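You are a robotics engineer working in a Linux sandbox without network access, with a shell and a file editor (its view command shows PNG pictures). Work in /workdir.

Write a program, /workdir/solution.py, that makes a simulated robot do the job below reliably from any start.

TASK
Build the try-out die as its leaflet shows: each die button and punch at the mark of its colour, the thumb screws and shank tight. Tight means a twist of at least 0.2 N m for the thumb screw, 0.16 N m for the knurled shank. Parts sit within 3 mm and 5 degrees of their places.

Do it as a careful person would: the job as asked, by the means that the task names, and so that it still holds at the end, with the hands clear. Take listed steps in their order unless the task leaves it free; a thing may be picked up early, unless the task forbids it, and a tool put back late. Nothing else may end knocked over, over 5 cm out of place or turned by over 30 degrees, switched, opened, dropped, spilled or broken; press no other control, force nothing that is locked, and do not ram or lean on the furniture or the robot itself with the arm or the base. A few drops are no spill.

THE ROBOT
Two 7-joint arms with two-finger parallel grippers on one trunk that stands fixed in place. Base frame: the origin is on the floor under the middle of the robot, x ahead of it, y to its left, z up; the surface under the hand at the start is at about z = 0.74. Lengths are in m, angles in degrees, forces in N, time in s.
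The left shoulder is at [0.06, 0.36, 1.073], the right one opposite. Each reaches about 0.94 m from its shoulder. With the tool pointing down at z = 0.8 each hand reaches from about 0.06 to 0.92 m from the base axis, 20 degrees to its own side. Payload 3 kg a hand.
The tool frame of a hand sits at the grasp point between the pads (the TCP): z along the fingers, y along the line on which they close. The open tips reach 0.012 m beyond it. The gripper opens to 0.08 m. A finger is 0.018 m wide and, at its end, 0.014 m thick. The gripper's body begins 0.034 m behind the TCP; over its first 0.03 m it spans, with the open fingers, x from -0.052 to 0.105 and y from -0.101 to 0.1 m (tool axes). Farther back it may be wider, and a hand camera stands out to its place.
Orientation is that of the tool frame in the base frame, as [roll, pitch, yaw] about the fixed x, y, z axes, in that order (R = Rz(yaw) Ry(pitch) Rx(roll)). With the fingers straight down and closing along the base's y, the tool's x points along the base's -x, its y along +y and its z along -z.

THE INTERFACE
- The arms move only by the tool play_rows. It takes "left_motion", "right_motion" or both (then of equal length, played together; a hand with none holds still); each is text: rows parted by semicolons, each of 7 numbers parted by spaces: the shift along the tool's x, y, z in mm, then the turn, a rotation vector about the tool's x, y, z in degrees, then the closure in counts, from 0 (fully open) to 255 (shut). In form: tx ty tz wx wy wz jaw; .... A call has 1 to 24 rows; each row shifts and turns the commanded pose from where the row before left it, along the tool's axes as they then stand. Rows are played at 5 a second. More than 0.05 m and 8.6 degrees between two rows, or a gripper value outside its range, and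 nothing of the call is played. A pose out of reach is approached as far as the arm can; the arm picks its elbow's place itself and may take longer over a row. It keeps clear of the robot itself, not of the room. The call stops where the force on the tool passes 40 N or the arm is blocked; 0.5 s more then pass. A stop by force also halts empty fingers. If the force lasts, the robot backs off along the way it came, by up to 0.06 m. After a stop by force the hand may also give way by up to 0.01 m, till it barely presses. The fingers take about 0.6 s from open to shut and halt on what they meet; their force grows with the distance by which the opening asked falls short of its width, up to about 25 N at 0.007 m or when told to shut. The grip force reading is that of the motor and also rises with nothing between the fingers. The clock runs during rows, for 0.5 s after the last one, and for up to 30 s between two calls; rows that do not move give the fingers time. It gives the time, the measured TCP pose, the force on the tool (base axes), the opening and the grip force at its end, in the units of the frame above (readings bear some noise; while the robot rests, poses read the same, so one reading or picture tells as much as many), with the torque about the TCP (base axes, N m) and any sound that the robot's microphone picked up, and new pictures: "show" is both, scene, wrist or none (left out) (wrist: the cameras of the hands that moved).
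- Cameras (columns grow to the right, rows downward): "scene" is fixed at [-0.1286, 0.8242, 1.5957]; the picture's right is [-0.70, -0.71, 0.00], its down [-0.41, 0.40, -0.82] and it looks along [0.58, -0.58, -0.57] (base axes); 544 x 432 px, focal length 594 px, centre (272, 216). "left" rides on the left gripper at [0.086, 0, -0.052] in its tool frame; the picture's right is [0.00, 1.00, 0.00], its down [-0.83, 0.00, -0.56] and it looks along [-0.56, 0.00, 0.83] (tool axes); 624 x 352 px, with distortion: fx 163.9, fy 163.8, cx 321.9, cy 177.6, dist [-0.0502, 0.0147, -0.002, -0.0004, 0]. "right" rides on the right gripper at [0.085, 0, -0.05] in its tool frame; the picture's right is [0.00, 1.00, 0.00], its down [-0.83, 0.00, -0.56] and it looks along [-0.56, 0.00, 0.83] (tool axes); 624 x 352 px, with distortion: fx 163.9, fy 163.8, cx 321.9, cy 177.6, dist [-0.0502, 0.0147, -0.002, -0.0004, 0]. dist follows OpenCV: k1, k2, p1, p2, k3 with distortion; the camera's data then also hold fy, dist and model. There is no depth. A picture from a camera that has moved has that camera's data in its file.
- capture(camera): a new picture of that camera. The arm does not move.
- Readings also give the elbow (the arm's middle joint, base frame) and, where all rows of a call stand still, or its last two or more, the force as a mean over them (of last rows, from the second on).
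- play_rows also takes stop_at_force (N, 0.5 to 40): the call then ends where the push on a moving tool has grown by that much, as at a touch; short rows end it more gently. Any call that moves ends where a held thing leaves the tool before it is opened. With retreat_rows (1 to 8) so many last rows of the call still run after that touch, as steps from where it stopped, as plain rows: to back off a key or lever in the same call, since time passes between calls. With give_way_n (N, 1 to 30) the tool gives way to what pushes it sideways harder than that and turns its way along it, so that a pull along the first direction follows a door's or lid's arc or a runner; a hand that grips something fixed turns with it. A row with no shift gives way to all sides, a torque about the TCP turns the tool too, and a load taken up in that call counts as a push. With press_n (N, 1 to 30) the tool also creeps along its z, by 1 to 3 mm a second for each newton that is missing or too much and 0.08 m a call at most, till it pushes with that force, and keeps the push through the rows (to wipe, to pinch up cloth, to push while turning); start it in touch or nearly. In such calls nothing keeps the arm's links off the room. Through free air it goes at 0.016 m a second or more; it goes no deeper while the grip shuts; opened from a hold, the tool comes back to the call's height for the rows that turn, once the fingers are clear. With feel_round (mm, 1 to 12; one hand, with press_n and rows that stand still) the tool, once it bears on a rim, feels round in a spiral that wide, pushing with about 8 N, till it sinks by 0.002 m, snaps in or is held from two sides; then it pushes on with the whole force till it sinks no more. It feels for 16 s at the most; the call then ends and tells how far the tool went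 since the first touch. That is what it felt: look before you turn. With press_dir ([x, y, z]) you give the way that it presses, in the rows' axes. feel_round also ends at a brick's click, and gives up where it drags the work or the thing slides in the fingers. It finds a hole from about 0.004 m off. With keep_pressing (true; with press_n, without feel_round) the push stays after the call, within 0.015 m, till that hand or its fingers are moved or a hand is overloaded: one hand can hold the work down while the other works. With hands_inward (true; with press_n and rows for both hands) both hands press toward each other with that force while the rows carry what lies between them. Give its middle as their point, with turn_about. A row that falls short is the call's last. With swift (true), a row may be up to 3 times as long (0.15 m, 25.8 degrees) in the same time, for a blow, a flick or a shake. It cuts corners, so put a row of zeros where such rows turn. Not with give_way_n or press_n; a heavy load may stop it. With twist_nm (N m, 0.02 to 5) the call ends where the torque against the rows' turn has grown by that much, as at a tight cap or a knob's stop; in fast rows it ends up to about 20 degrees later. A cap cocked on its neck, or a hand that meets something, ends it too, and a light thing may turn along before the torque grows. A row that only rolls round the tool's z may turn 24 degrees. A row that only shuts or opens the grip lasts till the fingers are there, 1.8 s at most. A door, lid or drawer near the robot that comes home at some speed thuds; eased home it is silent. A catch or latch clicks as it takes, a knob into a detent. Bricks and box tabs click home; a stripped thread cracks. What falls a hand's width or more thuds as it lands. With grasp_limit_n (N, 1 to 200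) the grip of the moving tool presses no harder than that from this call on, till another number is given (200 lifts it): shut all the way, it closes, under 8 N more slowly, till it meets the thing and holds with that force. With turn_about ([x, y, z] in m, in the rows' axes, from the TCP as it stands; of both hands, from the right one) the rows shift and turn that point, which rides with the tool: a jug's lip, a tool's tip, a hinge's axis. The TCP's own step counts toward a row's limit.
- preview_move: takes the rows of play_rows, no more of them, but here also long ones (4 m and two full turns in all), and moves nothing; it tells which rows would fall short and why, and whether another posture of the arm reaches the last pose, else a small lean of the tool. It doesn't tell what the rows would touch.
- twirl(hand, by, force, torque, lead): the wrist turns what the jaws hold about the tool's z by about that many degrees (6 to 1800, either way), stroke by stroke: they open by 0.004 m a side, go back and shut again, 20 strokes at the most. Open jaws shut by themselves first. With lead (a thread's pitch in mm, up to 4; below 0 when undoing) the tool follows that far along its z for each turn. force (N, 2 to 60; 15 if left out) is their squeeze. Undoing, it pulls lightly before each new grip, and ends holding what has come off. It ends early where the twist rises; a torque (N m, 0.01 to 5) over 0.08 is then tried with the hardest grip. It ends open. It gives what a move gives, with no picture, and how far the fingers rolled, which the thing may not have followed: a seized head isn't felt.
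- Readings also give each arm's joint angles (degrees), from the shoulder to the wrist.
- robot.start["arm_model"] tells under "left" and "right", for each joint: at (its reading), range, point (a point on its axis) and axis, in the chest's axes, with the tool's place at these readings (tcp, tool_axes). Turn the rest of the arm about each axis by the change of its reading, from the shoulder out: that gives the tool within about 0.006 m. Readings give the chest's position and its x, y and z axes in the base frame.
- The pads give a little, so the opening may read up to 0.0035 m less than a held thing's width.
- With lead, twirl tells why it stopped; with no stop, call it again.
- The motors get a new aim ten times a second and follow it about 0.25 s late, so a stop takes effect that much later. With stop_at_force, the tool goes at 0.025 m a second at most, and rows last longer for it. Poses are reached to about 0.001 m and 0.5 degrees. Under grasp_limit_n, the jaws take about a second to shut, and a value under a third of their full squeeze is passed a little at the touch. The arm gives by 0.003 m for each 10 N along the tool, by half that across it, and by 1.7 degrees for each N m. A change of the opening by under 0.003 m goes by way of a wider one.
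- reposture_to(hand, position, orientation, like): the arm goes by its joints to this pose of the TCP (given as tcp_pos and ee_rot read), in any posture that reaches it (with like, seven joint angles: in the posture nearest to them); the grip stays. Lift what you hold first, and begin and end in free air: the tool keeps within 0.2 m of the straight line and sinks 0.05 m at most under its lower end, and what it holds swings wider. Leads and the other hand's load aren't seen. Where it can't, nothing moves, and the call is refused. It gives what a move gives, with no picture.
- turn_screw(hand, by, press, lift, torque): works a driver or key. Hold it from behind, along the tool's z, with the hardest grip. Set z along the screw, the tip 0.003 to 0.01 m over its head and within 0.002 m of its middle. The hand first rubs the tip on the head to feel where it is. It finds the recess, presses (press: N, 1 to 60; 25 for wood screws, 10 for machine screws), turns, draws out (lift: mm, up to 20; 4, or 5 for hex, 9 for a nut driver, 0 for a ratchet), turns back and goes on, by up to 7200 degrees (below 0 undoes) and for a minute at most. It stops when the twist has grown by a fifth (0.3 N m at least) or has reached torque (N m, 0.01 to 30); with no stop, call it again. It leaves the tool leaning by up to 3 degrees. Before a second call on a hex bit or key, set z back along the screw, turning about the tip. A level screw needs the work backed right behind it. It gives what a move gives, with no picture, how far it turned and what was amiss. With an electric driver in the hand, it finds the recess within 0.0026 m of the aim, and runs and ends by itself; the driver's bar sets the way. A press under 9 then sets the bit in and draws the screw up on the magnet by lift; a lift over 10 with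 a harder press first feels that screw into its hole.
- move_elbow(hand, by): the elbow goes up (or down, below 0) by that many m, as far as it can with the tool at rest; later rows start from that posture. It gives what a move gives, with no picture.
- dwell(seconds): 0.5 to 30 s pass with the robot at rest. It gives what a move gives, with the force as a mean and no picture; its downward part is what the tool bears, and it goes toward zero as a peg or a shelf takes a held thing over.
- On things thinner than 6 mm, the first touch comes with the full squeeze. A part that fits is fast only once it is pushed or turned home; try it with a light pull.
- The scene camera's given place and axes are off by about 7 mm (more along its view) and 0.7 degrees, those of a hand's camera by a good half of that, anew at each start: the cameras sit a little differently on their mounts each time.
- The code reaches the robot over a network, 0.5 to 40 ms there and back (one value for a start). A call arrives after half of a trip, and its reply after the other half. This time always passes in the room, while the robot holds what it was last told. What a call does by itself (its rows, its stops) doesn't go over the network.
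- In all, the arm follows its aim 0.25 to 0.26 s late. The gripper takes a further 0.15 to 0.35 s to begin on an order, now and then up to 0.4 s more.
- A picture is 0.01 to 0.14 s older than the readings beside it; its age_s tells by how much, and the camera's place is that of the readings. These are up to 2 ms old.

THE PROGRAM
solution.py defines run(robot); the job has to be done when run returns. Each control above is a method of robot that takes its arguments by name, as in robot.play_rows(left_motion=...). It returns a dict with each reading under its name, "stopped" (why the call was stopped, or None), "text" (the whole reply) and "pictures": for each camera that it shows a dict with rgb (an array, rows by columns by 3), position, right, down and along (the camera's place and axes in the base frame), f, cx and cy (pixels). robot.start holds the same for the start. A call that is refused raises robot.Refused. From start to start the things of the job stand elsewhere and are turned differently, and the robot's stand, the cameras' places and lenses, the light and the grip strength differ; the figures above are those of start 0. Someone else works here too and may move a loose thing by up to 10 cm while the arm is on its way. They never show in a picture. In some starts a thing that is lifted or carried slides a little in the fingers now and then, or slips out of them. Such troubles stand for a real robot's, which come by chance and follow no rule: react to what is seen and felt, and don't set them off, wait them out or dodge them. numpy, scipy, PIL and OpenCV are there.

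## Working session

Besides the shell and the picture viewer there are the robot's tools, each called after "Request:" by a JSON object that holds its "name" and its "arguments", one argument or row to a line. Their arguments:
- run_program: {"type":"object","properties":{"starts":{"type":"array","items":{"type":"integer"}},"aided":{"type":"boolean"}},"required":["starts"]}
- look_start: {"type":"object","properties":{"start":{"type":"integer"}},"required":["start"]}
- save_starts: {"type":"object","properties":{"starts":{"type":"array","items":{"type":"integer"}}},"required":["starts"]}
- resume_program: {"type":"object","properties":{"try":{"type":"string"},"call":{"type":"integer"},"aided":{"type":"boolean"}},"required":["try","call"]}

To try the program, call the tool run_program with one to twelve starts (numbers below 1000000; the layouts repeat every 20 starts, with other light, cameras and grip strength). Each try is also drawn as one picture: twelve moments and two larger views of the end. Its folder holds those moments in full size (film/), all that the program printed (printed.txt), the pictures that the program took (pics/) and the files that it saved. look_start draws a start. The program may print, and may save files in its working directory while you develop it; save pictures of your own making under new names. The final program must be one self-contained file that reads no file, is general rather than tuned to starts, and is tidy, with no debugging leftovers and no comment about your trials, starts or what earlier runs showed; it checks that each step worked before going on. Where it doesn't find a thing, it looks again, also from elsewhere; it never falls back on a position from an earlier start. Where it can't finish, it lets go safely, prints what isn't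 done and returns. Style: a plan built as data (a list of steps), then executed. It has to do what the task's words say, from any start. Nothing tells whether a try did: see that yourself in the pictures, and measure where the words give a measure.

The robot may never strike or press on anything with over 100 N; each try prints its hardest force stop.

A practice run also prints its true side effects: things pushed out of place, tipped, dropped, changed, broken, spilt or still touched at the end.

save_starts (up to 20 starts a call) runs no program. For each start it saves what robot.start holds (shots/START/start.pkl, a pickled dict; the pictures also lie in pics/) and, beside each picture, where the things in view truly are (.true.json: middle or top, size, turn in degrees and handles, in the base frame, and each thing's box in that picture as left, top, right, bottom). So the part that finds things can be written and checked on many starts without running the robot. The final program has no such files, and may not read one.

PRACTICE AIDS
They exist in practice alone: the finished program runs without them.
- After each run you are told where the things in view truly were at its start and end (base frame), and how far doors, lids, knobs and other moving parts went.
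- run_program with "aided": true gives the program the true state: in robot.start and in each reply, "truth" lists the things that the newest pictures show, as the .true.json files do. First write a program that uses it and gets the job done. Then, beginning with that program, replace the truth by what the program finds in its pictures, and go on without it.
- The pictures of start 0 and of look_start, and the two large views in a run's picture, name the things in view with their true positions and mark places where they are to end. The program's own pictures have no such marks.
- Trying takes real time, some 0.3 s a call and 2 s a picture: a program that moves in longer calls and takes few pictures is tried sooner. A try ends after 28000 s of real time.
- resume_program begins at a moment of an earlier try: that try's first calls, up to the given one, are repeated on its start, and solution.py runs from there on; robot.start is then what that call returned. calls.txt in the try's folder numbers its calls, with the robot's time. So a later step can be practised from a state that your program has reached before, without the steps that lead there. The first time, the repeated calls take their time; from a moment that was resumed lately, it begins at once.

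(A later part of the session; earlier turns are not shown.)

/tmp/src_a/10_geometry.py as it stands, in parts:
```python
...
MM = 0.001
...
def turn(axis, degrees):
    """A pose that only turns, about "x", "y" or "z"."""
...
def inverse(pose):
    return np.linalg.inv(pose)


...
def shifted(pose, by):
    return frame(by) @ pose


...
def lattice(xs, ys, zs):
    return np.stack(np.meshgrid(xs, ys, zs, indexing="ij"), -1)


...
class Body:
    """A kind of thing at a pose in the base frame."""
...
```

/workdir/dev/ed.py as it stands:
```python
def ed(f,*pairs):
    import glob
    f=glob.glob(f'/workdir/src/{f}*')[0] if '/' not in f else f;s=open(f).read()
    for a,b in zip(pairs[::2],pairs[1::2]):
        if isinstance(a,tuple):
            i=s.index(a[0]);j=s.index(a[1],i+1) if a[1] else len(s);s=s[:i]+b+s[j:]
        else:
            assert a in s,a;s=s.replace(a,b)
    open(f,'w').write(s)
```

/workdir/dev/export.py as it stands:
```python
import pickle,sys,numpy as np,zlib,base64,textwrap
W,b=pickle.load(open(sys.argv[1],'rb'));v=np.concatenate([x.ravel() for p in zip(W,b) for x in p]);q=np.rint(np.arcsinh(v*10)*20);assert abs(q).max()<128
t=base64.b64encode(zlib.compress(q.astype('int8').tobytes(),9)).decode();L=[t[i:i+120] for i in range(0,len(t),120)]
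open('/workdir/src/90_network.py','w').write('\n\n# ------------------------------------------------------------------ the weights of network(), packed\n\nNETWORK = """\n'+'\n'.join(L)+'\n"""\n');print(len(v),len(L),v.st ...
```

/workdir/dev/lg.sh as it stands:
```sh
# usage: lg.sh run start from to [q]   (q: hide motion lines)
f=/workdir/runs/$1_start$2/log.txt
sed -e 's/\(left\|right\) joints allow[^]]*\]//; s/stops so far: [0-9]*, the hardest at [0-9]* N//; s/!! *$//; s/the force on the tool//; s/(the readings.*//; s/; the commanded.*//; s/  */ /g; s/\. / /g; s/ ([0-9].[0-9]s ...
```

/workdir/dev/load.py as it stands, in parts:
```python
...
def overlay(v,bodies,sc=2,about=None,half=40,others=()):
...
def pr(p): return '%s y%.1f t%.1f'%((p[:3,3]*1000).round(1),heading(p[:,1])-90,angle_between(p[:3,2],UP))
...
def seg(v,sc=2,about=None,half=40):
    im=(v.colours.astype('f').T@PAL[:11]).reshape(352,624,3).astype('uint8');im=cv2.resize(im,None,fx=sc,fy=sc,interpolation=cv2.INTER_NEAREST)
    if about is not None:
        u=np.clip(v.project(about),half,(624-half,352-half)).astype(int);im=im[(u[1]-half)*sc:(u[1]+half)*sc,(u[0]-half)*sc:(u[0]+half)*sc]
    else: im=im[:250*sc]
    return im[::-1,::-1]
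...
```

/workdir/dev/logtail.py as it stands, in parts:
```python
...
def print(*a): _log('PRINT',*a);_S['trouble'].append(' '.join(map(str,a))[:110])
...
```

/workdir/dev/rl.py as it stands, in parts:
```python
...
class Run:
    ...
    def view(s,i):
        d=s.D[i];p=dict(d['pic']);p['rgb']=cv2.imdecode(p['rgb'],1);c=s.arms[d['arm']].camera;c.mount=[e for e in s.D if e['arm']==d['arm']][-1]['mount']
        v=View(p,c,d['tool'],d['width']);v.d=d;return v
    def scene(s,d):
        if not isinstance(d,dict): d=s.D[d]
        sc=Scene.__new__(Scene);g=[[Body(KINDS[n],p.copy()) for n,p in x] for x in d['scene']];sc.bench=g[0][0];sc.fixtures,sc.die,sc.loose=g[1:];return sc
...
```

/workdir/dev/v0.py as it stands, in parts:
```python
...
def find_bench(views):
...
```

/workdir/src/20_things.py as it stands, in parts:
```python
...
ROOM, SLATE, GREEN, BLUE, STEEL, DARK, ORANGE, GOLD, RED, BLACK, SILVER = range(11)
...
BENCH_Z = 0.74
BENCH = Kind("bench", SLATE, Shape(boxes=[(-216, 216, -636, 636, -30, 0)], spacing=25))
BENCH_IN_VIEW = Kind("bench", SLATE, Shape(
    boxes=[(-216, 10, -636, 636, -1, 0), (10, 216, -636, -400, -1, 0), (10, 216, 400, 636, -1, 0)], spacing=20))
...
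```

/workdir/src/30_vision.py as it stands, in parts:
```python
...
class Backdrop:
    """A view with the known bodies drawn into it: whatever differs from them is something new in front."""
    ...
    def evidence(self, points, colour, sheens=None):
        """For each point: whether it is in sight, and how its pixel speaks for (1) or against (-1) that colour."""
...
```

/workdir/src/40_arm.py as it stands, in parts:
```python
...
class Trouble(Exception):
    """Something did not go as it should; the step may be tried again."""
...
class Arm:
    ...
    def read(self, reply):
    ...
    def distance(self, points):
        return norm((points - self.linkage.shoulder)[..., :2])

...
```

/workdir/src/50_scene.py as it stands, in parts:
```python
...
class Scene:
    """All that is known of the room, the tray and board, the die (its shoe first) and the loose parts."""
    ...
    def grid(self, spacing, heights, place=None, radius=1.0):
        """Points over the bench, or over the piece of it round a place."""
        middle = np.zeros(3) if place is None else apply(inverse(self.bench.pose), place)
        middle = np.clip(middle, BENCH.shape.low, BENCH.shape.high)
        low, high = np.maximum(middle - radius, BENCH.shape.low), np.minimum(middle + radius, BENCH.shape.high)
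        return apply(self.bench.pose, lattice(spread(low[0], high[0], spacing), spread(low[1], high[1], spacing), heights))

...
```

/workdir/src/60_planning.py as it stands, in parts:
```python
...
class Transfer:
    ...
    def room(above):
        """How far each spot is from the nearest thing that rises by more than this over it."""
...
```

Request:
{"name": "run_program", "arguments": {
  "starts": [33,36,37,41,43,45,50],
  "aided": true
}}

```text
start 33: the program ran to its end; ended at 2282 s after 1128 calls; force stops 0; side effects: none; picture: runs/018_start33/film.png
truly, at the start (base frame, m): die shoe middle [0.614, -0.075, 0.792], turned 121.0 degrees; gold die button middle [0.531, 0.305, 0.75], turned -56.0 degrees; gold punch middle [0.758, 0.315, 0.769], turned 39.0 degrees; black die button middle [0.607, 0.43, 0.748], turned 178.0 degrees; black punch middle [0.777, 0.224, 0.769], turned -60.0 degrees; silver die button middle [0.539, 0.351, 0.748], turned 110.0 degrees; silver punch middle [0.793, 0.42, 0.769], turned -143.0 degrees; brass collar middle [0.576, 0.132, 0.748], turned 57.0 degrees; die spring middle [0.781, 0.378, 0.751], turned -90.0 degrees; brass collar middle [0.557, 0.079, 0.748], turned 1.0 degrees; die spring middle [0.691, 0.48, 0.755], turned 7.0 degrees; guide plate middle [0.737, -0.391, 0.767], turned -92.0 degrees; punch plate middle [0.593, -0.387, 0.768], turned -92.0 degrees; top plate middle [0.665, -0.389, 0.775], turned -92.0 degrees; thumb screw middle [0.631, 0.198, 0.775], turned -90.0 degrees; thumb screw middle [0.707, 0.154, 0.761], turned 142.0 degrees
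truly, at the end (base frame, m): die shoe middle [0.628, -0.008, 0.792], turned 72.0 degrees; gold punch middle [0.621, -0.031, 0.809], turned -179.0 degrees; black punch middle [0.628, -0.008, 0.809], turned 89.0 degrees; silver punch middle [0.636, 0.016, 0.809], turned 54.0 degrees; brass collar middle [0.651, 0.065, 0.77], turned 71.0 degrees; die spring middle [0.606, -0.08, 0.803], turned -63.0 degrees; die spring middle [0.651, 0.064, 0.803], turned 113.0 degrees; guide plate middle [0.628, -0.008, 0.783], turned 72.0 degrees; punch plate middle [0.628, -0.008, 0.824], turned -108.0 degrees; top plate middle [0.629, -0.008, 0.843], turned -108.0 degrees; thumb screw middle [0.643, 0.038, 0.843], turned 161.0 degrees; thumb screw middle [0.614, -0.054, 0.843], turned -20.0 degrees; knurled shank middle [0.629, -0.008, 0.866], turned -37.0 degrees; plate board middle [0.665, -0.389, 0.751], turned -92.0 degrees
cpu 255 7 ['fit the thumb screw: the thumb screw slipped out of the fing', 'The die is built.']

start 36: the program ran to its end; ended at 2133 s after 915 calls; force stops 0; side effects: none; picture: runs/018_start36/film.png
truly, at the start (base frame, m): die shoe middle [0.618, -0.106, 0.792], turned -158.0 degrees; gold die button middle [0.569, 0.217, 0.762], turned 51.0 degrees; gold punch middle [0.697, 0.252, 0.758], turned -112.0 degrees; black die button middle [0.562, 0.422, 0.75], turned 125.0 degrees; black punch middle [0.73, 0.228, 0.783], turned -90.0 degrees; silver die button middle [0.526, 0.275, 0.75], turned 35.0 degrees; silver punch middle [0.701, 0.334, 0.781], turned -37.0 degrees; brass collar middle [0.806, 0.295, 0.748], turned -120.0 degrees; die spring middle [0.701, 0.085, 0.755], turned -46.0 degrees; brass collar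 middle [0.532, 0.236, 0.748], turned -7.0 degrees; die spring middle [0.668, 0.416, 0.755], turned 177.0 degrees; guide plate middle [0.704, -0.443, 0.767], turned -90.0 degrees; punch plate middle [0.56, -0.444, 0.768], turned -90.0 degrees; top plate middle [0.655, -0.285, 0.753], turned -150.0 degrees; thumb screw middle [0.627, 0.119, 0.773], turned -23.0 degrees; thumb screw middle [0.679, 0.148, 0.775], turned -90.0 degrees
truly, at the end (base frame, m): die shoe middle [0.627, -0.052, 0.792], turned -115.0 degrees; silver punch middle [0.617, -0.075, 0.809], turned 33.0 degrees; die spring middle [0.66, 0.017, 0.803], turned -171.0 degrees; brass collar middle [0.659, 0.017, 0.77], turned -118.0 degrees; die spring middle [0.596, -0.121, 0.803], turned -10.0 degrees; guide plate middle [0.627, -0.052, 0.783], turned -115.0 degrees; punch plate middle [0.627, -0.052, 0.824], turned -115.0 degrees; top plate middle [0.627, -0.052, 0.843], turned -115.0 degrees; thumb screw middle [0.607, -0.096, 0.843], turned -165.0 degrees; thumb screw middle [0.647, -0.008, 0.843], turned 12.0 degrees; knurled shank middle [0.627, -0.052, 0.866], turned -46.0 degrees; plate board middle [0.632, -0.443, 0.751], turned -90.0 degrees
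cpu 204 3 ['tighten the thumb screw: the thumb screw is not tight', 'The die is built.']

start 37: the program ran to its end; ended at 1938 s after 825 calls; force stops 0; side effects: none; picture: runs/018_start37/film.png
truly, at the start (base frame, m): die shoe middle [0.618, -0.106, 0.792], turned 113.0 degrees; gold die button middle [0.531, 0.269, 0.75], turned 45.0 degrees; gold punch middle [0.73, 0.278, 0.783], turned -90.0 degrees; black die button middle [0.595, 0.387, 0.75], turned -23.0 degrees; black punch middle [0.772, 0.167, 0.769], turned 121.0 degrees; silver die button middle [0.583, 0.288, 0.762], turned -90.0 degrees; silver punch middle [0.79, 0.382, 0.769], turned -168.0 degrees; brass collar middle [0.768, 0.225, 0.748], turned 122.0 degrees; die spring middle [0.683, 0.342, 0.767], turned 30.0 degrees; brass collar middle [0.8, 0.298, 0.748], turned -159.0 degrees; die spring middle [0.556, 0.095, 0.755], turned -33.0 degrees; guide plate middle [0.705, -0.435, 0.767], turned -88.0 degrees; punch plate middle [0.561, -0.441, 0.768], turned -88.0 degrees; top plate middle [0.633, -0.438, 0.775], turned -88.0 degrees; thumb screw middle [0.634, 0.093, 0.748], turned 83.0 degrees; thumb screw middle [0.701, 0.149, 0.774], turned -45.0 degrees
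truly, at the end (base frame, m): die shoe middle [0.587, -0.12, 0.792], turned 93.0 degrees; die spring middle [0.584, -0.044, 0.803], turned -172.0 degrees; brass collar middle [0.584, -0.044, 0.77], turned -73.0 degrees; die spring middle [0.591, -0.196, 0.803], turned 58.0 degrees; guide plate middle [0.587, -0.12, 0.783], turned 93.0 degrees; punch plate middle [0.587, -0.12, 0.824], turned 93.0 degrees; top plate middle [0.587, -0.119, 0.843], turned -87.0 degrees; thumb screw middle [0.59, -0.168, 0.843], turned -113.0 degrees; thumb screw middle [0.585, -0.072, 0.843], turned 59.0 degrees; knurled shank middle [0.587, -0.119, 0.866], turned 43.0 degrees; plate board middle [0.633, -0.438, 0.751], turned -88.0 degrees
cpu 225 1 ['The die is built.']

start 41: the program ran to its end; ended at 1826 s after 821 calls; force stops 0; side effects: none; picture: runs/018_start41/film.png
truly, at the start (base frame, m): die shoe middle [0.625, -0.126, 0.792], turned -136.0 degrees; gold die button middle [0.583, 0.243, 0.762], turned -90.0 degrees; gold punch middle [0.778, 0.251, 0.769], turned -71.0 degrees; black die button middle [0.557, 0.329, 0.762], turned 150.0 degrees; black punch middle [0.73, 0.228, 0.783], turned -90.0 degrees; silver die button middle [0.542, 0.259, 0.75], turned 135.0 degrees; silver punch middle [0.771, 0.3, 0.769], turned 160.0 degrees; brass collar middle [0.766, 0.181, 0.752], turned 88.0 degrees; die spring middle [0.673, 0.071, 0.755], turned -73.0 degrees; brass collar middle [0.54, 0.156, 0.748], turned 85.0 degrees; die spring middle [0.782, 0.363, 0.755], turned 53.0 degrees; guide plate middle [0.72, -0.44, 0.767], turned -85.0 degrees; punch plate middle [0.576, -0.453, 0.768], turned -85.0 degrees; top plate middle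 [0.824, -0.413, 0.753], turned 98.0 degrees; thumb screw middle [0.624, 0.052, 0.761], turned -150.0 degrees; thumb screw middle [0.696, 0.183, 0.773], turned -14.0 degrees
truly, at the end (base frame, m): die shoe middle [0.623, -0.096, 0.792], turned -124.0 degrees; gold die button middle [0.638, -0.075, 0.764], turned 152.0 degrees; gold punch middle [0.637, -0.075, 0.809], turned 169.0 degrees; black die button middle [0.623, -0.096, 0.764], turned -179.0 degrees; black punch middle [0.623, -0.096, 0.809], turned 112.0 degrees; silver punch middle [0.609, -0.117, 0.809], turned 51.0 degrees; brass collar middle [0.581, -0.159, 0.77], turned 109.0 degrees; die spring middle [0.666, -0.034, 0.803], turned 134.0 degrees; brass collar middle [0.666, -0.033, 0.77], turned -39.0 degrees; die spring middle [0.581, -0.158, 0.803], turned -106.0 degrees; guide plate middle [0.623, -0.096, 0.783], turned -124.0 degrees; punch plate middle [0.623, -0.096, 0.824], turned -124.0 degrees; top plate middle [0.623, -0.096, 0.843], turned 56.0 degrees; thumb screw middle [0.596, -0.136, 0.843], turned 38.0 degrees; thumb screw middle [0.65, -0.056, 0.843], turned 114.0 degrees; knurled shank middle [0.623, -0.096, 0.866], turned 56.0 degrees
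cpu 207 1 ['The die is built.']

start 43: the program ran to its end; ended at 35 s after 28 calls; force stops 0; side effects: none; picture: runs/018_start43/film.png
truly, at the start (base frame, m): die shoe middle [0.276, -0.598, 0.792], turned 54.0 degrees; gold die button middle [0.521, -0.266, 0.762], turned -20.0 degrees; gold punch middle [0.748, -0.371, 0.769], turned 128.0 degrees; black die button middle [0.66, -0.181, 0.75], turned -21.0 degrees; black punch middle [0.605, -0.437, 0.781], turned -87.0 degrees; silver die button middle [0.536, -0.223, 0.75], turned -7.0 degrees; silver punch middle [0.741, -0.28, 0.769], turned -50.0 degrees; brass collar middle [0.612, -0.148, 0.748], turned -45.0 degrees; die spring middle [0.768, -0.305, 0.755], turned -68.0 degrees; brass collar middle [0.394, -0.348, 0.748], turned -103.0 degrees; die spring middle [0.789, -0.364, 0.755], turned -47.0 degrees; guide plate middle [0.168, -0.882, 0.767], turned -142.0 degrees; punch plate middle [0.079, -0.769, 0.768], turned -142.0 degrees; top plate middle [0.123, -0.825, 0.775], turned -142.0 degrees; thumb screw middle [0.506, -0.398, 0.773], turned -123.0 degrees; thumb screw middle [0.458, -0.515, 0.752], turned 136.0 degrees
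truly, at the end (base frame, m): die shoe middle [0.276, -0.598, 0.792], turned 54.0 degrees; gold die button middle [0.521, -0.266, 0.762], turned -20.0 degrees; gold punch middle [0.748, -0.371, 0.769], turned 128.0 degrees; black die button middle [0.66, -0.181, 0.75], turned -21.0 degrees; black punch middle [0.605, -0.437, 0.781], turned -87.0 degrees; silver die button middle [0.536, -0.223, 0.75], turned -7.0 degrees; silver punch middle [0.741, -0.28, 0.769], turned -50.0 degrees; brass collar middle [0.612, -0.148, 0.748], turned -45.0 degrees; die spring middle [0.768, -0.305, 0.755], turned -68.0 degrees; brass collar middle [0.394, -0.348, 0.748], turned -103.0 degrees; die spring middle [0.789, -0.364, 0.755], turned -47.0 degrees; guide plate middle [0.168, -0.882, 0.767], turned -142.0 degrees; punch plate middle [0.079, -0.769, 0.768], turned -142.0 degrees; top plate middle [0.123, -0.825, 0.775], turned -142.0 degrees; thumb screw middle [0.506, -0.398, 0.773], turned -123.0 degrees; thumb screw middle [0.458, -0.515, 0.752], turned 136.0 degrees
cpu 4 4 ['find the parts: the bench is not in sight', "CRASH n(T)>2 and T[-1]==T[-2]==T[-3]) or _S['t']>3500: raise"]

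start 45: the program ran to its end; ended at 1375 s after 782 calls; force stops 1, the hardest at 40 N; side effects: ds punch silver on the floor; picture: runs/018_start45/film.png
truly, at the start (base frame, m): die shoe middle [0.601, -0.16, 0.792], turned -84.0 degrees; gold die button middle [0.522, 0.206, 0.75], turned -163.0 degrees; gold punch middle [0.73, 0.278, 0.783], turned -90.0 degrees; black die button middle [0.533, 0.362, 0.75], turned 79.0 degrees; black punch middle [0.786, 0.209, 0.769], turned 18.0 degrees; silver die button middle [0.558, 0.297, 0.762], turned 28.0 degrees; silver punch middle [0.715, 0.365, 0.77], turned -47.0 degrees; brass collar middle [0.621, 0.419, 0.748], turned -22.0 degrees; die spring middle [0.667, 0.048, 0.755], turned 91.0 degrees; brass collar middle [0.619, 0.046, 0.748], turned -106.0 degrees; die spring middle [0.678, 0.248, 0.767], turned -73.0 degrees; guide plate middle [0.728, -0.435, 0.767], turned -87.0 degrees; punch plate middle [0.584, -0.442, 0.768], turned -87.0 degrees; top plate middle [0.656, -0.439, 0.775], turned -87.0 degrees; thumb screw middle [0.611, 0.1, 0.761], turned -40.0 degrees; thumb screw middle [0.651, 0.107, 0.754], turned 39.0 degrees
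truly, at the end (base frame, m): die shoe middle [0.604, -0.118, 0.792], turned -89.0 degrees; gold punch middle [0.604, -0.093, 0.809], turned -172.0 degrees; black punch middle [0.604, -0.118, 0.809], turned -68.0 degrees; brass collar middle [0.605, -0.194, 0.77], turned 106.0 degrees; die spring middle [0.603, -0.042, 0.803], turned -2.0 degrees; brass collar middle [0.602, -0.042, 0.77], turned -150.0 degrees; die spring middle [0.605, -0.194, 0.803], turned -119.0 degrees; guide plate middle [0.604, -0.118, 0.783], turned -89.0 degrees; punch plate middle [0.604, -0.118, 0.824], turned -89.0 degrees; top plate middle [0.656, -0.439, 0.775], turned -87.0 degrees; thumb screw middle [0.611, 0.1, 0.761], turned -40.0 degrees; thumb screw middle [0.651, 0.107, 0.754], turned 39.0 degrees; knurled shank middle [0.692, 0.186, 0.772], turned -50.0 degrees; plate board middle [0.656, -0.439, 0.751], turned -87.0 degrees; try-out die leaflet middle [0.835, -0.107, 0.873], turned -90.0 degrees
cpu 231 4 ['fit the silver punch: no silver punch is to be seen', "CRASH n(T)>2 and T[-1]==T[-2]==T[-3]) or _S['t']>3500: raise"]

start 50: the program ran to its end; ended at 2168 s after 1125 calls; force stops 0; side effects: none; picture: runs/018_start50/film.png
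truly, at the start (base frame, m): die shoe middle [0.623, -0.214, 0.792], turned 125.0 degrees; gold die button middle [0.53, 0.087, 0.75], turned 164.0 degrees; gold punch middle [0.76, 0.196, 0.769], turned -58.0 degrees; black die button middle [0.583, 0.233, 0.762], turned -90.0 degrees; black punch middle [0.761, 0.107, 0.769], turned 92.0 degrees; silver die button middle [0.545, 0.196, 0.75], turned 127.0 degrees; silver punch middle [0.73, 0.228, 0.783], turned -90.0 degrees; brass collar middle [0.81, 0.038, 0.748], turned 154.0 degrees; die spring middle [0.823, 0.126, 0.755], turned 108.0 degrees; brass collar middle [0.786, 0.243, 0.748], turned -165.0 degrees; die spring middle [0.718, 0.281, 0.751], turned -178.0 degrees; guide plate middle [0.756, -0.551, 0.767], turned -95.0 degrees; punch plate middle [0.613, -0.539, 0.768], turned -95.0 degrees; top plate middle [0.685, -0.545, 0.775], turned -95.0 degrees; thumb screw middle [0.604, -0.032, 0.761], turned 159.0 degrees; thumb screw middle [0.691, -0.005, 0.761], turned -25.0 degrees
truly, at the end (base frame, m): die shoe middle [0.604, -0.179, 0.792], turned 85.0 degrees; die spring middle [0.597, -0.255, 0.803], turned 79.0 degrees; brass collar middle [0.611, -0.103, 0.77], turned 141.0 degrees; die spring middle [0.611, -0.103, 0.803], turned 25.0 degrees; guide plate middle [0.604, -0.178, 0.783], turned 85.0 degrees; punch plate middle [0.604, -0.179, 0.824], turned -95.0 degrees; top plate middle [0.604, -0.18, 0.843], turned -95.0 degrees; thumb screw middle [0.6, -0.227, 0.849], turned -174.0 degrees; thumb screw middle [0.712, -0.083, 0.761], turned 43.0 degrees; knurled shank middle [0.681, 0.127, 0.772], turned -127.0 degrees; try-out die leaflet middle [0.835, -0.207, 0.873], turned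 -90.0 degrees; punch board middle [0.655, 0.138, 0.772], turned -90.0 degrees; spares carton middle [0.882, -0.06, 1.185], turned -90.0 degrees; spares carton middle [0.874, -0.119, 1.185], turned -86.0 degrees; spares carton middle [0.878, -0.001, 1.185], turned -92.0 degrees; spares carton middle [0.878, -0.178, 1.185], turned -94.0 degrees
cpu 385 5 ['fit the thumb screw: the thumb screw does not come to sit in', "CRASH n(T)>2 and T[-1]==T[-2]==T[-3]) or _S['t']>3500: raise"]
```

```bash
cd /workdir; grep PRINT runs/018_*/log.txt | cut -c1-200; cat /tmp/train_f.txt; ls data/img | sed 's/-[0-9]*\.png//' | sort | uniq -c | tr '\n' ' '; cat dev/rl.py dev/load.py dev/label.py
```

```text
runs/018_start33/log.txt: 378.4  PRINT fit the silver die button: the silver die button is no longer where it was
runs/018_start33/log.txt: 667.1  PRINT fit the brass collar: the brass collar slipped out of the fingers
runs/018_start33/log.txt:1347.3  PRINT fit the top plate: the top plate slipped out of the fingers
runs/018_start33/log.txt:1387.4  PRINT fit the top plate: the top plate slipped out of the fingers
runs/018_start33/log.txt:1436.8  PRINT fit the top plate: the top plate slipped out of the fingers
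runs/018_start33/log.txt:1556.8  PRINT fit the thumb screw: the thumb screw slipped out of the fingers
runs/018_start33/log.txt:2282.1  PRINT The die is built.
runs/018_start36/log.txt:1559.8  PRINT tighten the thumb screw: the thumb screw is not tight
runs/018_start36/log.txt:1800.9  PRINT tighten the thumb screw: the thumb screw is not tight
runs/018_start36/log.txt:2133.3  PRINT The die is built.
runs/018_start37/log.txt:1938.2  PRINT The die is built.
runs/018_start41/log.txt:1826.3  PRINT The die is built.
runs/018_start43/log.txt:  30.0  PRINT find the parts: the right hand fell short
runs/018_start43/log.txt:  32.3  PRINT find the parts: the bench is not in sight
runs/018_start43/log.txt:  34.9  PRINT find the parts: the bench is not in sight
runs/018_start45/log.txt:1208.9  PRINT fit the silver punch: no silver punch is to be seen
runs/018_start45/log.txt:1288.5  PRINT fit the silver punch: no silver punch is to be seen
runs/018_start45/log.txt:1375.3  PRINT fit the silver punch: no silver punch is to be seen
runs/018_start50/log.txt:1278.7  PRINT fit the thumb screw: the thumb screw slipped out of the fingers
runs/018_start50/log.txt:1676.7  PRINT fit the thumb screw: the thumb screw does not come to sit in its place
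runs/018_start50/log.txt:1777.8  PRINT fit the thumb screw: stopped in row 5 (left hand): the held thing left the tool; the commanded pose is now the measured one
runs/018_start50/log.txt:2167.8  PRINT fit the thumb screw: the thumb screw does not come to sit in its place
4013 119
9824 0.241 rec 97 99 99 95 69 91 100 99 99 91 95 prec 99 98 99 97 98 92 94 93 95 72 69
19653 0.221 rec 98 99 97 94 94 89 99 99 99 94 94 prec 100 98 99 99 94 86 98 93 97 57 72
28829 0.212 rec 98 99 98 95 81 93 100 99 100 94 97 prec 100 98 99 99 97 96 94 94 93 82 59
38285 0.192 rec 98 99 99 97 97 95 99 99 99 94 95 prec 100 98 99 99 95 96 98 95 97 84 73
47422 0.171 rec 98 99 99 97 96 96 99 99 99 96 96 prec 100 98 99 99 98 97 99 95 96 82 77
    140 r14_20     109 r14_32      82 r14_35      49 r15_24      86 r15_32     219 r15_35     194 r15_40      62 r16_21     165 r16_26     222 r16_31     133 r16_34     181 r16_38     244 r16_39     200 r17_22     265 r17_23     144 r17_25     158 r17_27     242 r17_28     153 r17_29     109 r17_30      46 s0      46 s1      46 s10      46 s11      46 s12      48 s13      46 s14      46 s15      46 s16      46 s17      46 s18      46 s19      46 s2      42 s3      46 s4      46 s5      46 s6      46 s7      45 s8      46 s9 exec(open('/workdir/dev/load.py').read())
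KINDS={k.name:k for k in (*PARTS,SHOE,TRAY,BOARD,BENCH,UNSEEN)}
class Run:
    def __init__(s,run,n):
        f=open(f'/workdir/runs/{int(run):03d}_start{n}/views.pkl','rb');s.start=pickle.load(f);s.D=[];s.X=[]
        try:
            while 1:
                d=pickle.load(f);(s.D if 'pic' in d else s.X).append(d)
        except Exception: pass
        s.arms={k:Arm(s,k) for k in('left','right')}
    def view(s,i):
        d=s.D[i];p=dict(d['pic']);p['rgb']=cv2.imdecode(p['rgb'],1);c=s.arms[d['arm']].camera;c.mount=[e for e in s.D if e['arm']==d['arm']][-1]['mount']
        v=View(p,c,d['tool'],d['width']);v.d=d;return v
    def scene(s,d):
        if not isinstance(d,dict): d=s.D[d]
        sc=Scene.__new__(Scene);g=[[Body(KINDS[n],p.copy()) for n,p in x] for x in d['scene']];sc.bench=g[0][0];sc.fixtures,sc.die,sc.loose=g[1:];return sc
    def arm(s,d):
        if not isinstance(d,dict): d=s.D[d]
        a=s.arms[d['arm']];a.pose,a.joints,a.width=d['tool'],d['joints'],d['width'];a.opening=d.get('opening',d['width']);a.load=d['load'] and Body(KINDS[d['load'][0]],d['load'][1]);return a
import glob,pickle,sys,time
for f in sorted(glob.glob('/workdir/src/*.py')): exec(compile(open(f).read(),f,'exec'))
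np.set_printoptions(precision=2,suppress=True,linewidth=200)
class Fake: pass
View.rgb=property(lambda v:120*v.light**(1/2.2))
def load(n,run='01[23]',only=None):
    D=pickle.load(open(glob.glob(f'/workdir/runs/{run}_start{n}/data.pkl')[0],'rb'));r=Fake();r.start=D['start'];arms={k:Arm(r,k) for k in('left','right')};views=[]
    for v in D['views']:
        if only and v['tag']!=only: continue
        p=dict(v['pic']);p['rgb']=cv2.imdecode(p['rgb'],1);w=View(p,arms[v['arm']].camera,v['tool'],v['width']);w.d=v;views.append(w)
    truth=[]
    for v in D['views']:
        for t in v['truth'] or []:
            if not any(norm(np.subtract(t['centre'],s['centre']))<.003 and s['name']==t['name'] for s in truth): truth.append(t)
    return arms,views,truth
def overlay(v,bodies,sc=2,about=None,half=40,others=()):
    im=np.clip(v.rgb[...,::-1],0,255).astype('uint8');im=cv2.resize(im,None,fx=sc,fy=sc,interpolation=cv2.INTER_CUBIC)
    for b in bodies:
        X=match_edges(v,b,[*bodies,*others],2)[0]
        for u in (v.project(X)+0.5)*sc-0.5: cv2.circle(im,(int(round(u[0])),int(round(u[1]))),1 if sc>1 else 0,(255,0,255),-1)
    if about is not None:
        u=np.clip(v.project(about),half,(624-half,352-half)).astype(int);im=im[(u[1]-half)*sc:(u[1]+half)*sc,(u[0]-half)*sc:(u[0]+half)*sc]
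    else: im=im[:250*sc]
    return im[::-1,::-1]
def grid(ims,cols):
    while len(ims)%cols: ims.append(ims[0]*0)
    return np.vstack([np.hstack(ims[i:i+cols]) for i in range(0,len(ims),cols)])
def pr(p): return '%s y%.1f t%.1f'%((p[:3,3]*1000).round(1),heading(p[:,1])-90,angle_between(p[:3,2],UP))
def mesh(x,y,z): return np.stack(np.meshgrid(x,y,z,indexing='ij'),-1)
PAL=np.array([(90,90,90),(140,120,100),(60,120,60),(160,60,20),(190,190,150),(60,20,60),(0,100,255),(0,200,230),(0,0,200),(0,0,0),(255,255,255)]+[(255,0,255)]*5,'uint8')
def seg(v,sc=2,about=None,half=40):
    im=(v.colours.astype('f').T@PAL[:11]).reshape(352,624,3).astype('uint8');im=cv2.resize(im,None,fx=sc,fy=sc,interpolation=cv2.INTER_NEAREST)
    if about is not None:
        u=np.clip(v.project(about),half,(624-half,352-half)).astype(int);im=im[(u[1]-half)*sc:(u[1]+half)*sc,(u[0]-half)*sc:(u[0]+half)*sc]
    else: im=im[:250*sc]
    return im[::-1,::-1]
def strip(views,p,n=7,half=30,sc=3,bodies=()):
    vs=sorted([v for v in views if v.frames(v.project(p)) and v.behind_hand(unit(p-v.eye)[None])[0]>1],key=lambda v:norm(v.eye-p))[:n]
    a=[overlay(v,bodies,sc,p,half) for v in vs];b=[seg(v,sc,p,half) for v in vs];z=[np.zeros((2*half*sc,2*half*sc,3),'uint8')]*(n-len(a));return a+z+b+z
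# label.py N (survey data of layout N) | RUN_START (an aided run)
exec(open('/workdir/dev/t9.py').read().split("if __name__")[0])
exec(open('/workdir/dev/rl.py').read().split('\n',1)[1])
def labels(v,B,unsure=()):
    "class + 16*bright + 32*bore; 15 = ignore"
    rays=v.camera.rays@v.pose[:3,:3].T.astype('f');eye=v.eye;depth=np.full(len(rays),np.inf,'f');lab=np.zeros(len(rays),'uint8')
    for b in B+[Body(BARE_STEEL[b.kind],b.pose) for b in B if b.kind in BARE_STEEL]:
        d=b.hit(eye,rays);m=d<depth+1e-6
        if not m.any(): continue
        depth[m]=d[m];c=np.full(m.sum(),b.kind.colour,'uint8')
        if b.kind.is_round:
            L=apply(inverse(b.pose),eye+rays[m]*d[m,None]);side=np.zeros(len(L),bool)
            for x,y,z0,z1,r in b.shape.rounds: side|=(np.abs(norm(L[:,:2])-r)<5e-5)&(L[:,2]>z0)&(L[:,2]<z1)
            n=np.where(side[:,None],unit(L*(1,1,0)),UP)@b.pose[:3,:3].T;R=rays[m]
            c+=(16*((R-2*np.sum(R*n,1)[:,None]*n)[:,2]>0)).astype('uint8')
            for x,y,z0,z1,r in b.shape.holes: c+=(32*(~side&(norm(L[:,:2])<r)&(L[:,2]<z1+1e-4))).astype('uint8')
        if b.kind is LEAFLET_STAND: c[apply(inverse(b.pose),eye+rays[m]*d[m,None])[:,0]>.002]=15
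        lab[m]=c
    for b in unsure: lab[b.hit(eye,rays,.004)<depth]=15
    lab[v.fingers.hit(eye,rays,2.5*MM)<depth-.004]=15;lab[v.fingers.hit(eye,rays,0)<depth]=15;lab[v.fingers.hit(eye,rays,-2.5*MM)<depth]=0
    lab[rays@v.tool[:3,2]<.33]=15
    return lab.reshape(v.rgb.shape[:2])
def pack(v): return np.clip(v.rgb*.8+.5,0,255).astype('uint8')
@functools.cache
def blob(r): return Kind('x',0,Shape(rounds=[(0,0,-r,r,r)]))
FIT={}
def fitted(R,k,t):
    key=(k.name,*t['centre'],t['tilt']);c=np.array(t['centre'])
    if key not in FIT:
        I=[i for i,d in enumerate(R.D) if any(s['name']==k.name and s['centre']==t['centre'] for s in d['truth'] or [])];I=sorted(I,key=lambda i:norm(R.D[i]['tool'][:3,3]-c))[:6];V=[R.view(i) for i in I];sc=R.scene(len(R.D)-1);O=sc.room[:2]+sc.fixtures;D=[Backdrop(v,O) for v in V]
        P=np.array([frame(c)@turn('z',a)@turn('y',t['tilt'])@frame(-k.shape.middle) for a in range(0,360,3)]);s=coverage(k,P,D,c)[0];b=max((Body(k,P[j]) for j in np.argsort(-s)[:16]),key=lambda b:agreement([b],V,O))
        a,l=agreement([b],V,O),likeness(b,D);FIT[key]=b if a>.3 and l>.15 else None;print(' fit',key,len(I),'%.2f %.2f'%(a,l))
    return FIT[key]
def run_bodies(R):
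    "for each view: (view, sure bodies, unsure bodies) or None"
    C=collections.defaultdict(list);last=R.scene(len(R.D)-1)
    for i,d in enumerate(R.D):
        for n,p in [x for g in (d['scene'] or [])[2:] for x in g]: C[n].append(Body(KINDS[n],p))
        for e in R.D[max(i-1,0):i+2]:
            if e['load'] and d['load']: C[e['load'][0]].append(Body(KINDS[e['load'][0]],d['tool']@e['load'][1]))
    for i,d in enumerate(R.D):
        if len(d['truth'] or [])<16: yield None;continue
        v=R.view(i);B=last.room[:2]+last.fixtures;U=[];T=list(d['truth'])
        for t in T:
            if t['name'] not in KINDS: continue
            k=KINDS[t['name']];c=np.array(t['centre']);dt=lambda b:min(abs(b.tilt-t['tilt']),abs(180-b.tilt-t['tilt']) if k.ends_alike else 99)
            near=[b for b in C[k.name] if norm(b.middle-c)<.002 and dt(b)<4 and (k.is_round or abs(wrapped(heading(b.pose[:,0])-t['yaw'],180))<2)]
            if t['tilt']<=1 or t['tilt']>=179: B.append(Body(k,frame(c)@turn('z',t['yaw'])@turn('x',180*(t['tilt']>90))@frame(-k.shape.middle)))
            elif near: B.append(Body(k,min(near,key=lambda b:norm(b.middle-c)+dt(b)*MM/3).pose))
            elif t['tilt']<=4: B.append(Body(k,frame(c)@turn('z',t['yaw'])@frame(-k.shape.middle)))
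            elif k.is_round and not (d['load'] and d['load'][0]==k.name) and (b:=fitted(R,k,t)): B.append(Body(k,b.pose))
            else: U.append(Body(blob(round(k.shape.reach/MM)),frame(c)))
        if all(t['name']!=SHANK.name for t in T):
            if d['load'] and d['load'][0]==SHANK.name: B.append(Body(SHANK,d['tool']@d['load'][1]))
            else:
                w=[Body(SHANK,p) for e in R.D[i:i+(4 if d['scene'] and d['scene'][3] else 30)] if e['scene'] for g in e['scene'][2:] for n,p in g if n==SHANK.name]
                w=w or [Body(SHANK,p) for e in R.D[:i] if e['scene'] for g in e['scene'][2:] for n,p in g if n==SHANK.name][-1:]
                if not w: yield None;continue
                if norm(w[0].middle-w[-1].middle)<.003: B.append(w[-1])
                else: U+=[w[0],w[-1]]
        for b in B[4:]:
            if norm(b.middle-v.eye)<.25: align([([b],freedom(.3,.3,.2,yaw=.3))],[v],B,(2,1.5,1.5))
        yield v,B,U
if __name__=='__main__':
  for n in sys.argv[1:]:
    if '_' in n:
        r,s,*T=n.split('_');R=Run(r,s);T=float(T[0]) if T else 1e9;o=[];seen=[]
        for x in run_bodies(R):
            if x and x[0].d['t']>T: break
            if x: o.append(np.dstack([pack(x[0]),labels(*x)]))
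        [cv2.imwrite(f'data/img/r{r}_{s}-{i:03d}.png',a) for i,a in enumerate(o)];print(n,len(R.D),len(o))
    else:
        arms,views,S,G=scene_of(int(n),None);B=S.room[:2]+S.fixtures+S.die+G
        if n=='11': next(g for g in G if g.kind is SHANK).pose=frame((.681,.114,.752))
        [cv2.imwrite(f'data/img/s{n}-{i:03d}.png',np.dstack([pack(v),labels(v,B)])) for i,v in enumerate(views)]
```

```bash
cd /workdir && python dev/export.py data/f.net; sh dev/lg.sh 018 43 0 40; echo; grep -n "STEP" runs/018_start45/log.txt | tail -5;
```

```text
34189 308 0.19118644
 0.0 STEP find the parts cpu 0
 1.1  view 0
 2.3  view 1
 2.3 overview
 7.3  play_ l 20 [ 359.4 396.1 1072.6] F [-0.4, 0.1, -0.7] w 80.5 [ 9 -48 -14 159 -11 69 3.]
 9.7  play_ r 8 [ 333.4 -512.9 937.2] F [0.3, -0.5, -0.7] w 80.1 [-34 -29 6 170 5 39 3.]
 10.7  view 2
 14.1  play_ r 12 [ 443.1 -448.7 895.6] F [1.0, 0.0, -0.1] w 80.1 [-38 -8 26 157 6 30 68.]
 15.1  view 3
 18.3  play_ r 12 [ 682.7 -316.3 898.8] F [0.6, 0.1, 0.3] w 80.1 [-25 29 32 110 -21 47 53.]
 19.3  view 4
 21.9  play_ r 9 [ 790.7 -252.1 898.5] F [0.5, -0.4, -0.6] w 80.1 [ -6 47 20 77 -17 59 102.]
 22.9  view 5
 27.6  play_ r 18 [ 827 -375 914.7] F [-14.2, 12.7, -0.6] w 80.1 [-23 56 37 64 -33 68 -16.]
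 28.9  move_ r 1 by=0.020028069984508345 [ 827.2 -375 914.5] F [-15.8, 14.3, -1.4] w 80.1
 30.0  play_ r 4 stop_=10 [ 827.1 -375.5 914.5] F [-6.8, 1.5, 2.2] w 80.1 !! stopped in row 3 (right hand): changed by as much as was asked
 30.0 PRINT find the parts: the right hand fell short
 30.0 recover
 31.1  view 6
 32.3  view 7
 32.3 PRINT find the parts: the bench is not in sight
 32.3 recover
 33.7  view 8
 34.9  view 9
 34.9 PRINT find the parts: the bench is not in sight
 34.9 Traceback (most recent call last):

528: 809.1  STEP fit the punch plate cpu 136
585: 879.8  STEP fit the gold punch cpu 142
633: 949.9  STEP fit the black punch cpu 154
680:1024.2  STEP fit the silver punch cpu 170
890:    _log('STEP',step.name,'cpu %.0f'%_tm.process_time());return _att(s,step)
```

```bash
cd /workdir && export OMP_NUM_THREADS=1 && cat > /tmp/q.py <<'E'
exec(open('/workdir/dev/rl.py').read())
R=Run(18,43);R2=Run(17,23)
print(pr(R.scene(3).bench.pose),pr(R2.scene(3).bench.pose),pr(R2.scene(40).bench.pose))
V=[R.view(i) for i in (0,1)]
S=Scene(V);print(pr(S.bench.pose))
cv2.imwrite('/tmp/a.png',grid([overlay(v,[R.scene(3).bench],1) for v in V]+[seg(v,1) for v in V]+[overlay(R.view(i),[R.scene(3).bench],1) for i in (4,5,6,7)],2))
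E
python /tmp/q.py
```

```text
[ 628.4 -497.1  740. ] y-60.5 t0.0 [ 377.2 -640.7  740. ] y-45.7 t0.0 [ 401.9 -625.1  740. ] y-45.0 t0.0
[ 560.4 -563.8  740. ] y-63.4 t0.0
```

View /tmp/a.png

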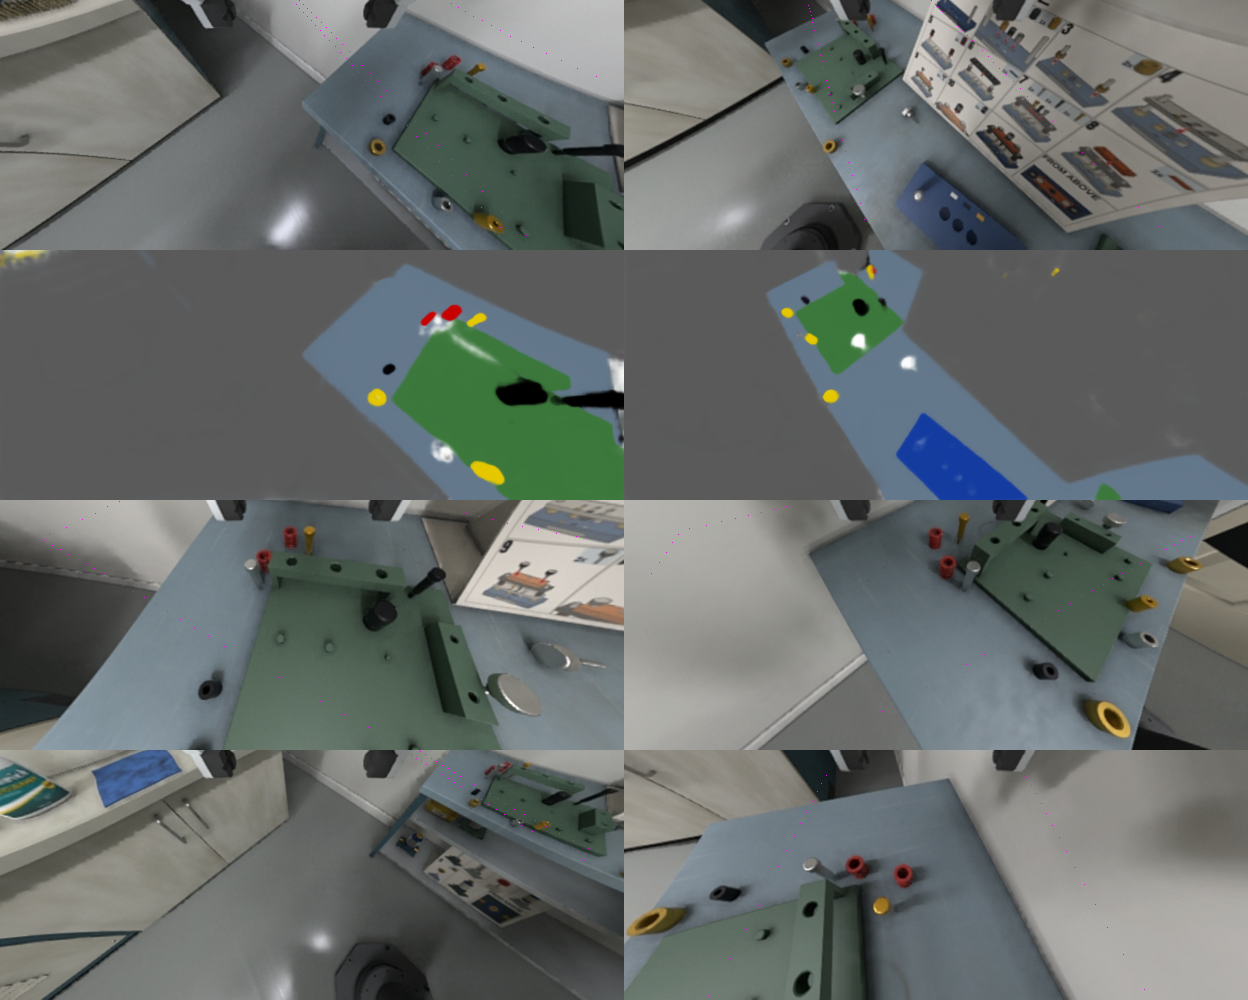

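```bash
cd /workdir && export OMP_NUM_THREADS=1 && cat dev/t9.py && PYTHONPATH=dev python - <<'E'
from ed import ed
ed('50', '''def find_flat(kind, backdrops, grid, blur):''','''def find_bench(views):
    """The pose, facing the robot, at which the bench covers the most of what looks like it and the least of the room."""
    ticks = np.arange(-100, 101) * 0.015
    grid, patch = lattice(ticks, ticks, [BENCH_Z])[:, :, 0], lattice(ticks[55:-55], ticks[55:-55], [-MM / 2])[:, :, 0]
    backdrops = [Backdrop(view, []) for view in views]
    votes = np.max([[backdrop.evidence(grid, colour)[1] for backdrop in backdrops] for colour in (SLATE, GREEN, BLUE)], 0)
    ayes, noes, options = np.maximum(votes.max(0), 0), np.clip(-votes.sum(0), 0, 1), []
    for spin in (turn("z", angle) for angle in np.arange(-120, 120, 1.5)):
        whole, in_view = (1.0 * (Body(kind, spin).distance(patch) < 0) for kind in (BENCH, BENCH_IN_VIEW))
        scores = (cv2.filter2D(ayes, -1, whole) - cv2.filter2D(noes, -1, in_view)) * (grid @ spin[:3, 0] > 0.4)
        options.append((scores.max(), shifted(spin, grid.reshape(-1, 3)[scores.argmax()])))
    score, pose = max(options, key=lambda option: option[0])
    if score < 400:
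        raise Trouble("the bench is not in sight")
    return pose


def find_flat(kind, backdrops, grid):''','''(blur, blur, 0))[:2]''','''(6, 6, 0))[:2]''',
('''        grid = lattice(np.arange(-0.4, 1.3, 0.02)''','''        self.fixtures, self.die, self.loose ='''),'''        self.bench = Body(BENCH, find_bench(views))
''','''self.grid(0.01, [0.015]), 6))''','''self.grid(0.01, [0.015])))''','''shoe.middle, 0.2), 6)''','''shoe.middle, 0.2))''')
E
cat > /tmp/q.py <<'E'
exec(open('/workdir/dev/rl.py').read())
T={}
for f in sorted(glob.glob('runs/01[4-8]_*/views.pkl')):
    r,n=f.split('/')[1].split('_start');R=Run(r,n)
    if len(R.D)<3: continue
    n=int(n)
    if len(R.D)>30: T[n%20]=R.scene(len(R.D)-1).bench.pose
    V=[]
    for i in (0,1):
        v=R.view(i);v.camera.mount=R.D[i]['mount'];V.append(v)
    t=time.time();p=find_bench(V);e=inverse(T[n%20])@p if n%20 in T else p
    print(n,pr(e),'%.1f'%(time.time()-t),end=' | ')
    if n==43: print('\n retry',pr(inverse(T[3])@find_bench([R.view(i) for i in (6,7)])),pr(inverse(T[3])@find_bench([R.view(i) for i in (0,1,6,7)])))
E
python /tmp/q.py; ls shots
```

```text
exec(open('/workdir/dev/load.py').read())
KINDS={k.name:k for k in PARTS+(SHOE,)}
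def scene_of(n,only='survey'):
    arms,views,truth=load(n,only=only);m,P,Q=pickle.load(open(f'/workdir/view/gt{n}.pkl','rb'))
    for a,k in zip(arms.values(),m): a.camera.mount=k
    S=Scene.__new__(Scene);S.bench=Body(BENCH,P[0]);S.fixtures=[Body(TRAY,P[2]),Body(BOARD,P[3])];S.die=[Body(SHOE,P[4])];S.loose=[]
    return arms,views,S,[Body(KINDS[k],p) for k,p in Q]
def report(found,G,tol=2):
    out=[];used=set()
    for t in G:
        c=[b for b in found if b.kind is t.kind];b=min(c,key=lambda b:norm(b.middle-t.middle)) if c else None
        if b is None or norm(b.middle-t.middle)>.03: out.append(f"MISS {t.kind.name} {(t.middle/MM).round()} T{t.tilt:.0f}");continue
        used.add(id(b));e=(b.middle-t.middle)/MM;dt=angle_between(b.pose[:3,2],t.pose[:3,2])
        if b.kind is GUIDE_PLATE and b.pose[:,0]@t.pose[:,0]<0: out.append('FLIPPED')
        if b.kind.ends_alike: dt=min(dt,180-dt)
        if norm(e)>tol or dt>4*tol: out.append(f"{t.kind.name} e{e.round(1)} dT{dt:.0f} T{t.tilt:.0f}")
    out+=[f"extra {b.kind.name} {(b.middle/MM).round()} T{b.tilt:.0f}" for b in found if id(b) not in used]
    return '; '.join(out)
if __name__=='__main__':
  for n in map(int,sys.argv[1:]):
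    arms,views,S,G=scene_of(n);t0=time.time();S.find_parts(views)
    print(n,'%.0fs'%(time.time()-t0),report(S.loose,G),flush=True)
20 [  8.6 -13.8   0. ] y-0.0 t0.0 0.8 | 32 [ -6.  -11.7   0. ] y0.0 t0.0 0.8 | 35 [-6.3 11.   0. ] y-0.0 t0.0 0.8 | 24 [-6.2  3.1  0. ] y-0.0 t0.0 0.8 | 32 [-6.1 17.8  0. ] y-0.0 t0.0 0.7 | 35 [ -6.1 -22.2   0. ] y-0.0 t0.0 0.8 | 40 [ -6.  -21.1   0. ] y0.0 t0.0 0.8 | 21 [ -6.3 -11.8   0. ] y0.0 t0.0 0.9 | 26 [-6.3  1.4  0. ] y-0.0 t0.0 0.8 | 31 [-6.1 -1.9  0. ] y-0.0 t0.0 0.8 | 34 [ -6.7 -12.7   0. ] y-0.1 t0.0 0.8 | 38 [-6.  -7.5  0. ] y-0.0 t0.0 0.8 | 39 [-6.2 -3.1  0. ] y-0.1 t0.0 0.8 | 22 [-6.5 -2.3  0. ] y-0.0 t0.0 0.8 | 23 [-15.6  -1.3   0. ] y0.0 t0.0 0.8 | 25 [ -6.2 -47.2   0. ] y-0.1 t0.0 0.8 | 27 [-6.1  1.8  0. ] y-0.0 t0.0 0.8 | 28 [-6.3 20.2  0. ] y-0.0 t0.0 0.7 | 29 [-6.1 -3.7  0. ] y-0.0 t0.0 0.8 | 30 [-6.5 -2.1  0. ] y-0.1 t0.0 0.7 | 33 [-6.1 -2.   0. ] y-0.0 t0.0 0.8 | 36 [ -6.1 -12.3   0. ] y0.0 t0.0 0.7 | 37 [-6.2  3.   0. ] y-0.0 t0.0 0.8 | 41 [-6.3  1.3  0. ] y0.0 t0.0 0.8 | 43 [ 5.7 -1.3  0. ] y0.0 t0.0 0.8 | 
 retry [-26.2   9.3   0. ] y0.0 t0.0 [-4.9  9.3  0. ] y0.0 t0.0
45 [-6.3 12.1  0. ] y-0.0 t0.0 0.8 | 50 [-6.4 -2.1  0. ] y-0.0 t0.0 0.9 | 0
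1
10
11
12
13
14
15
16
17
18
19
2
3
4
5
6
7
8
9
```

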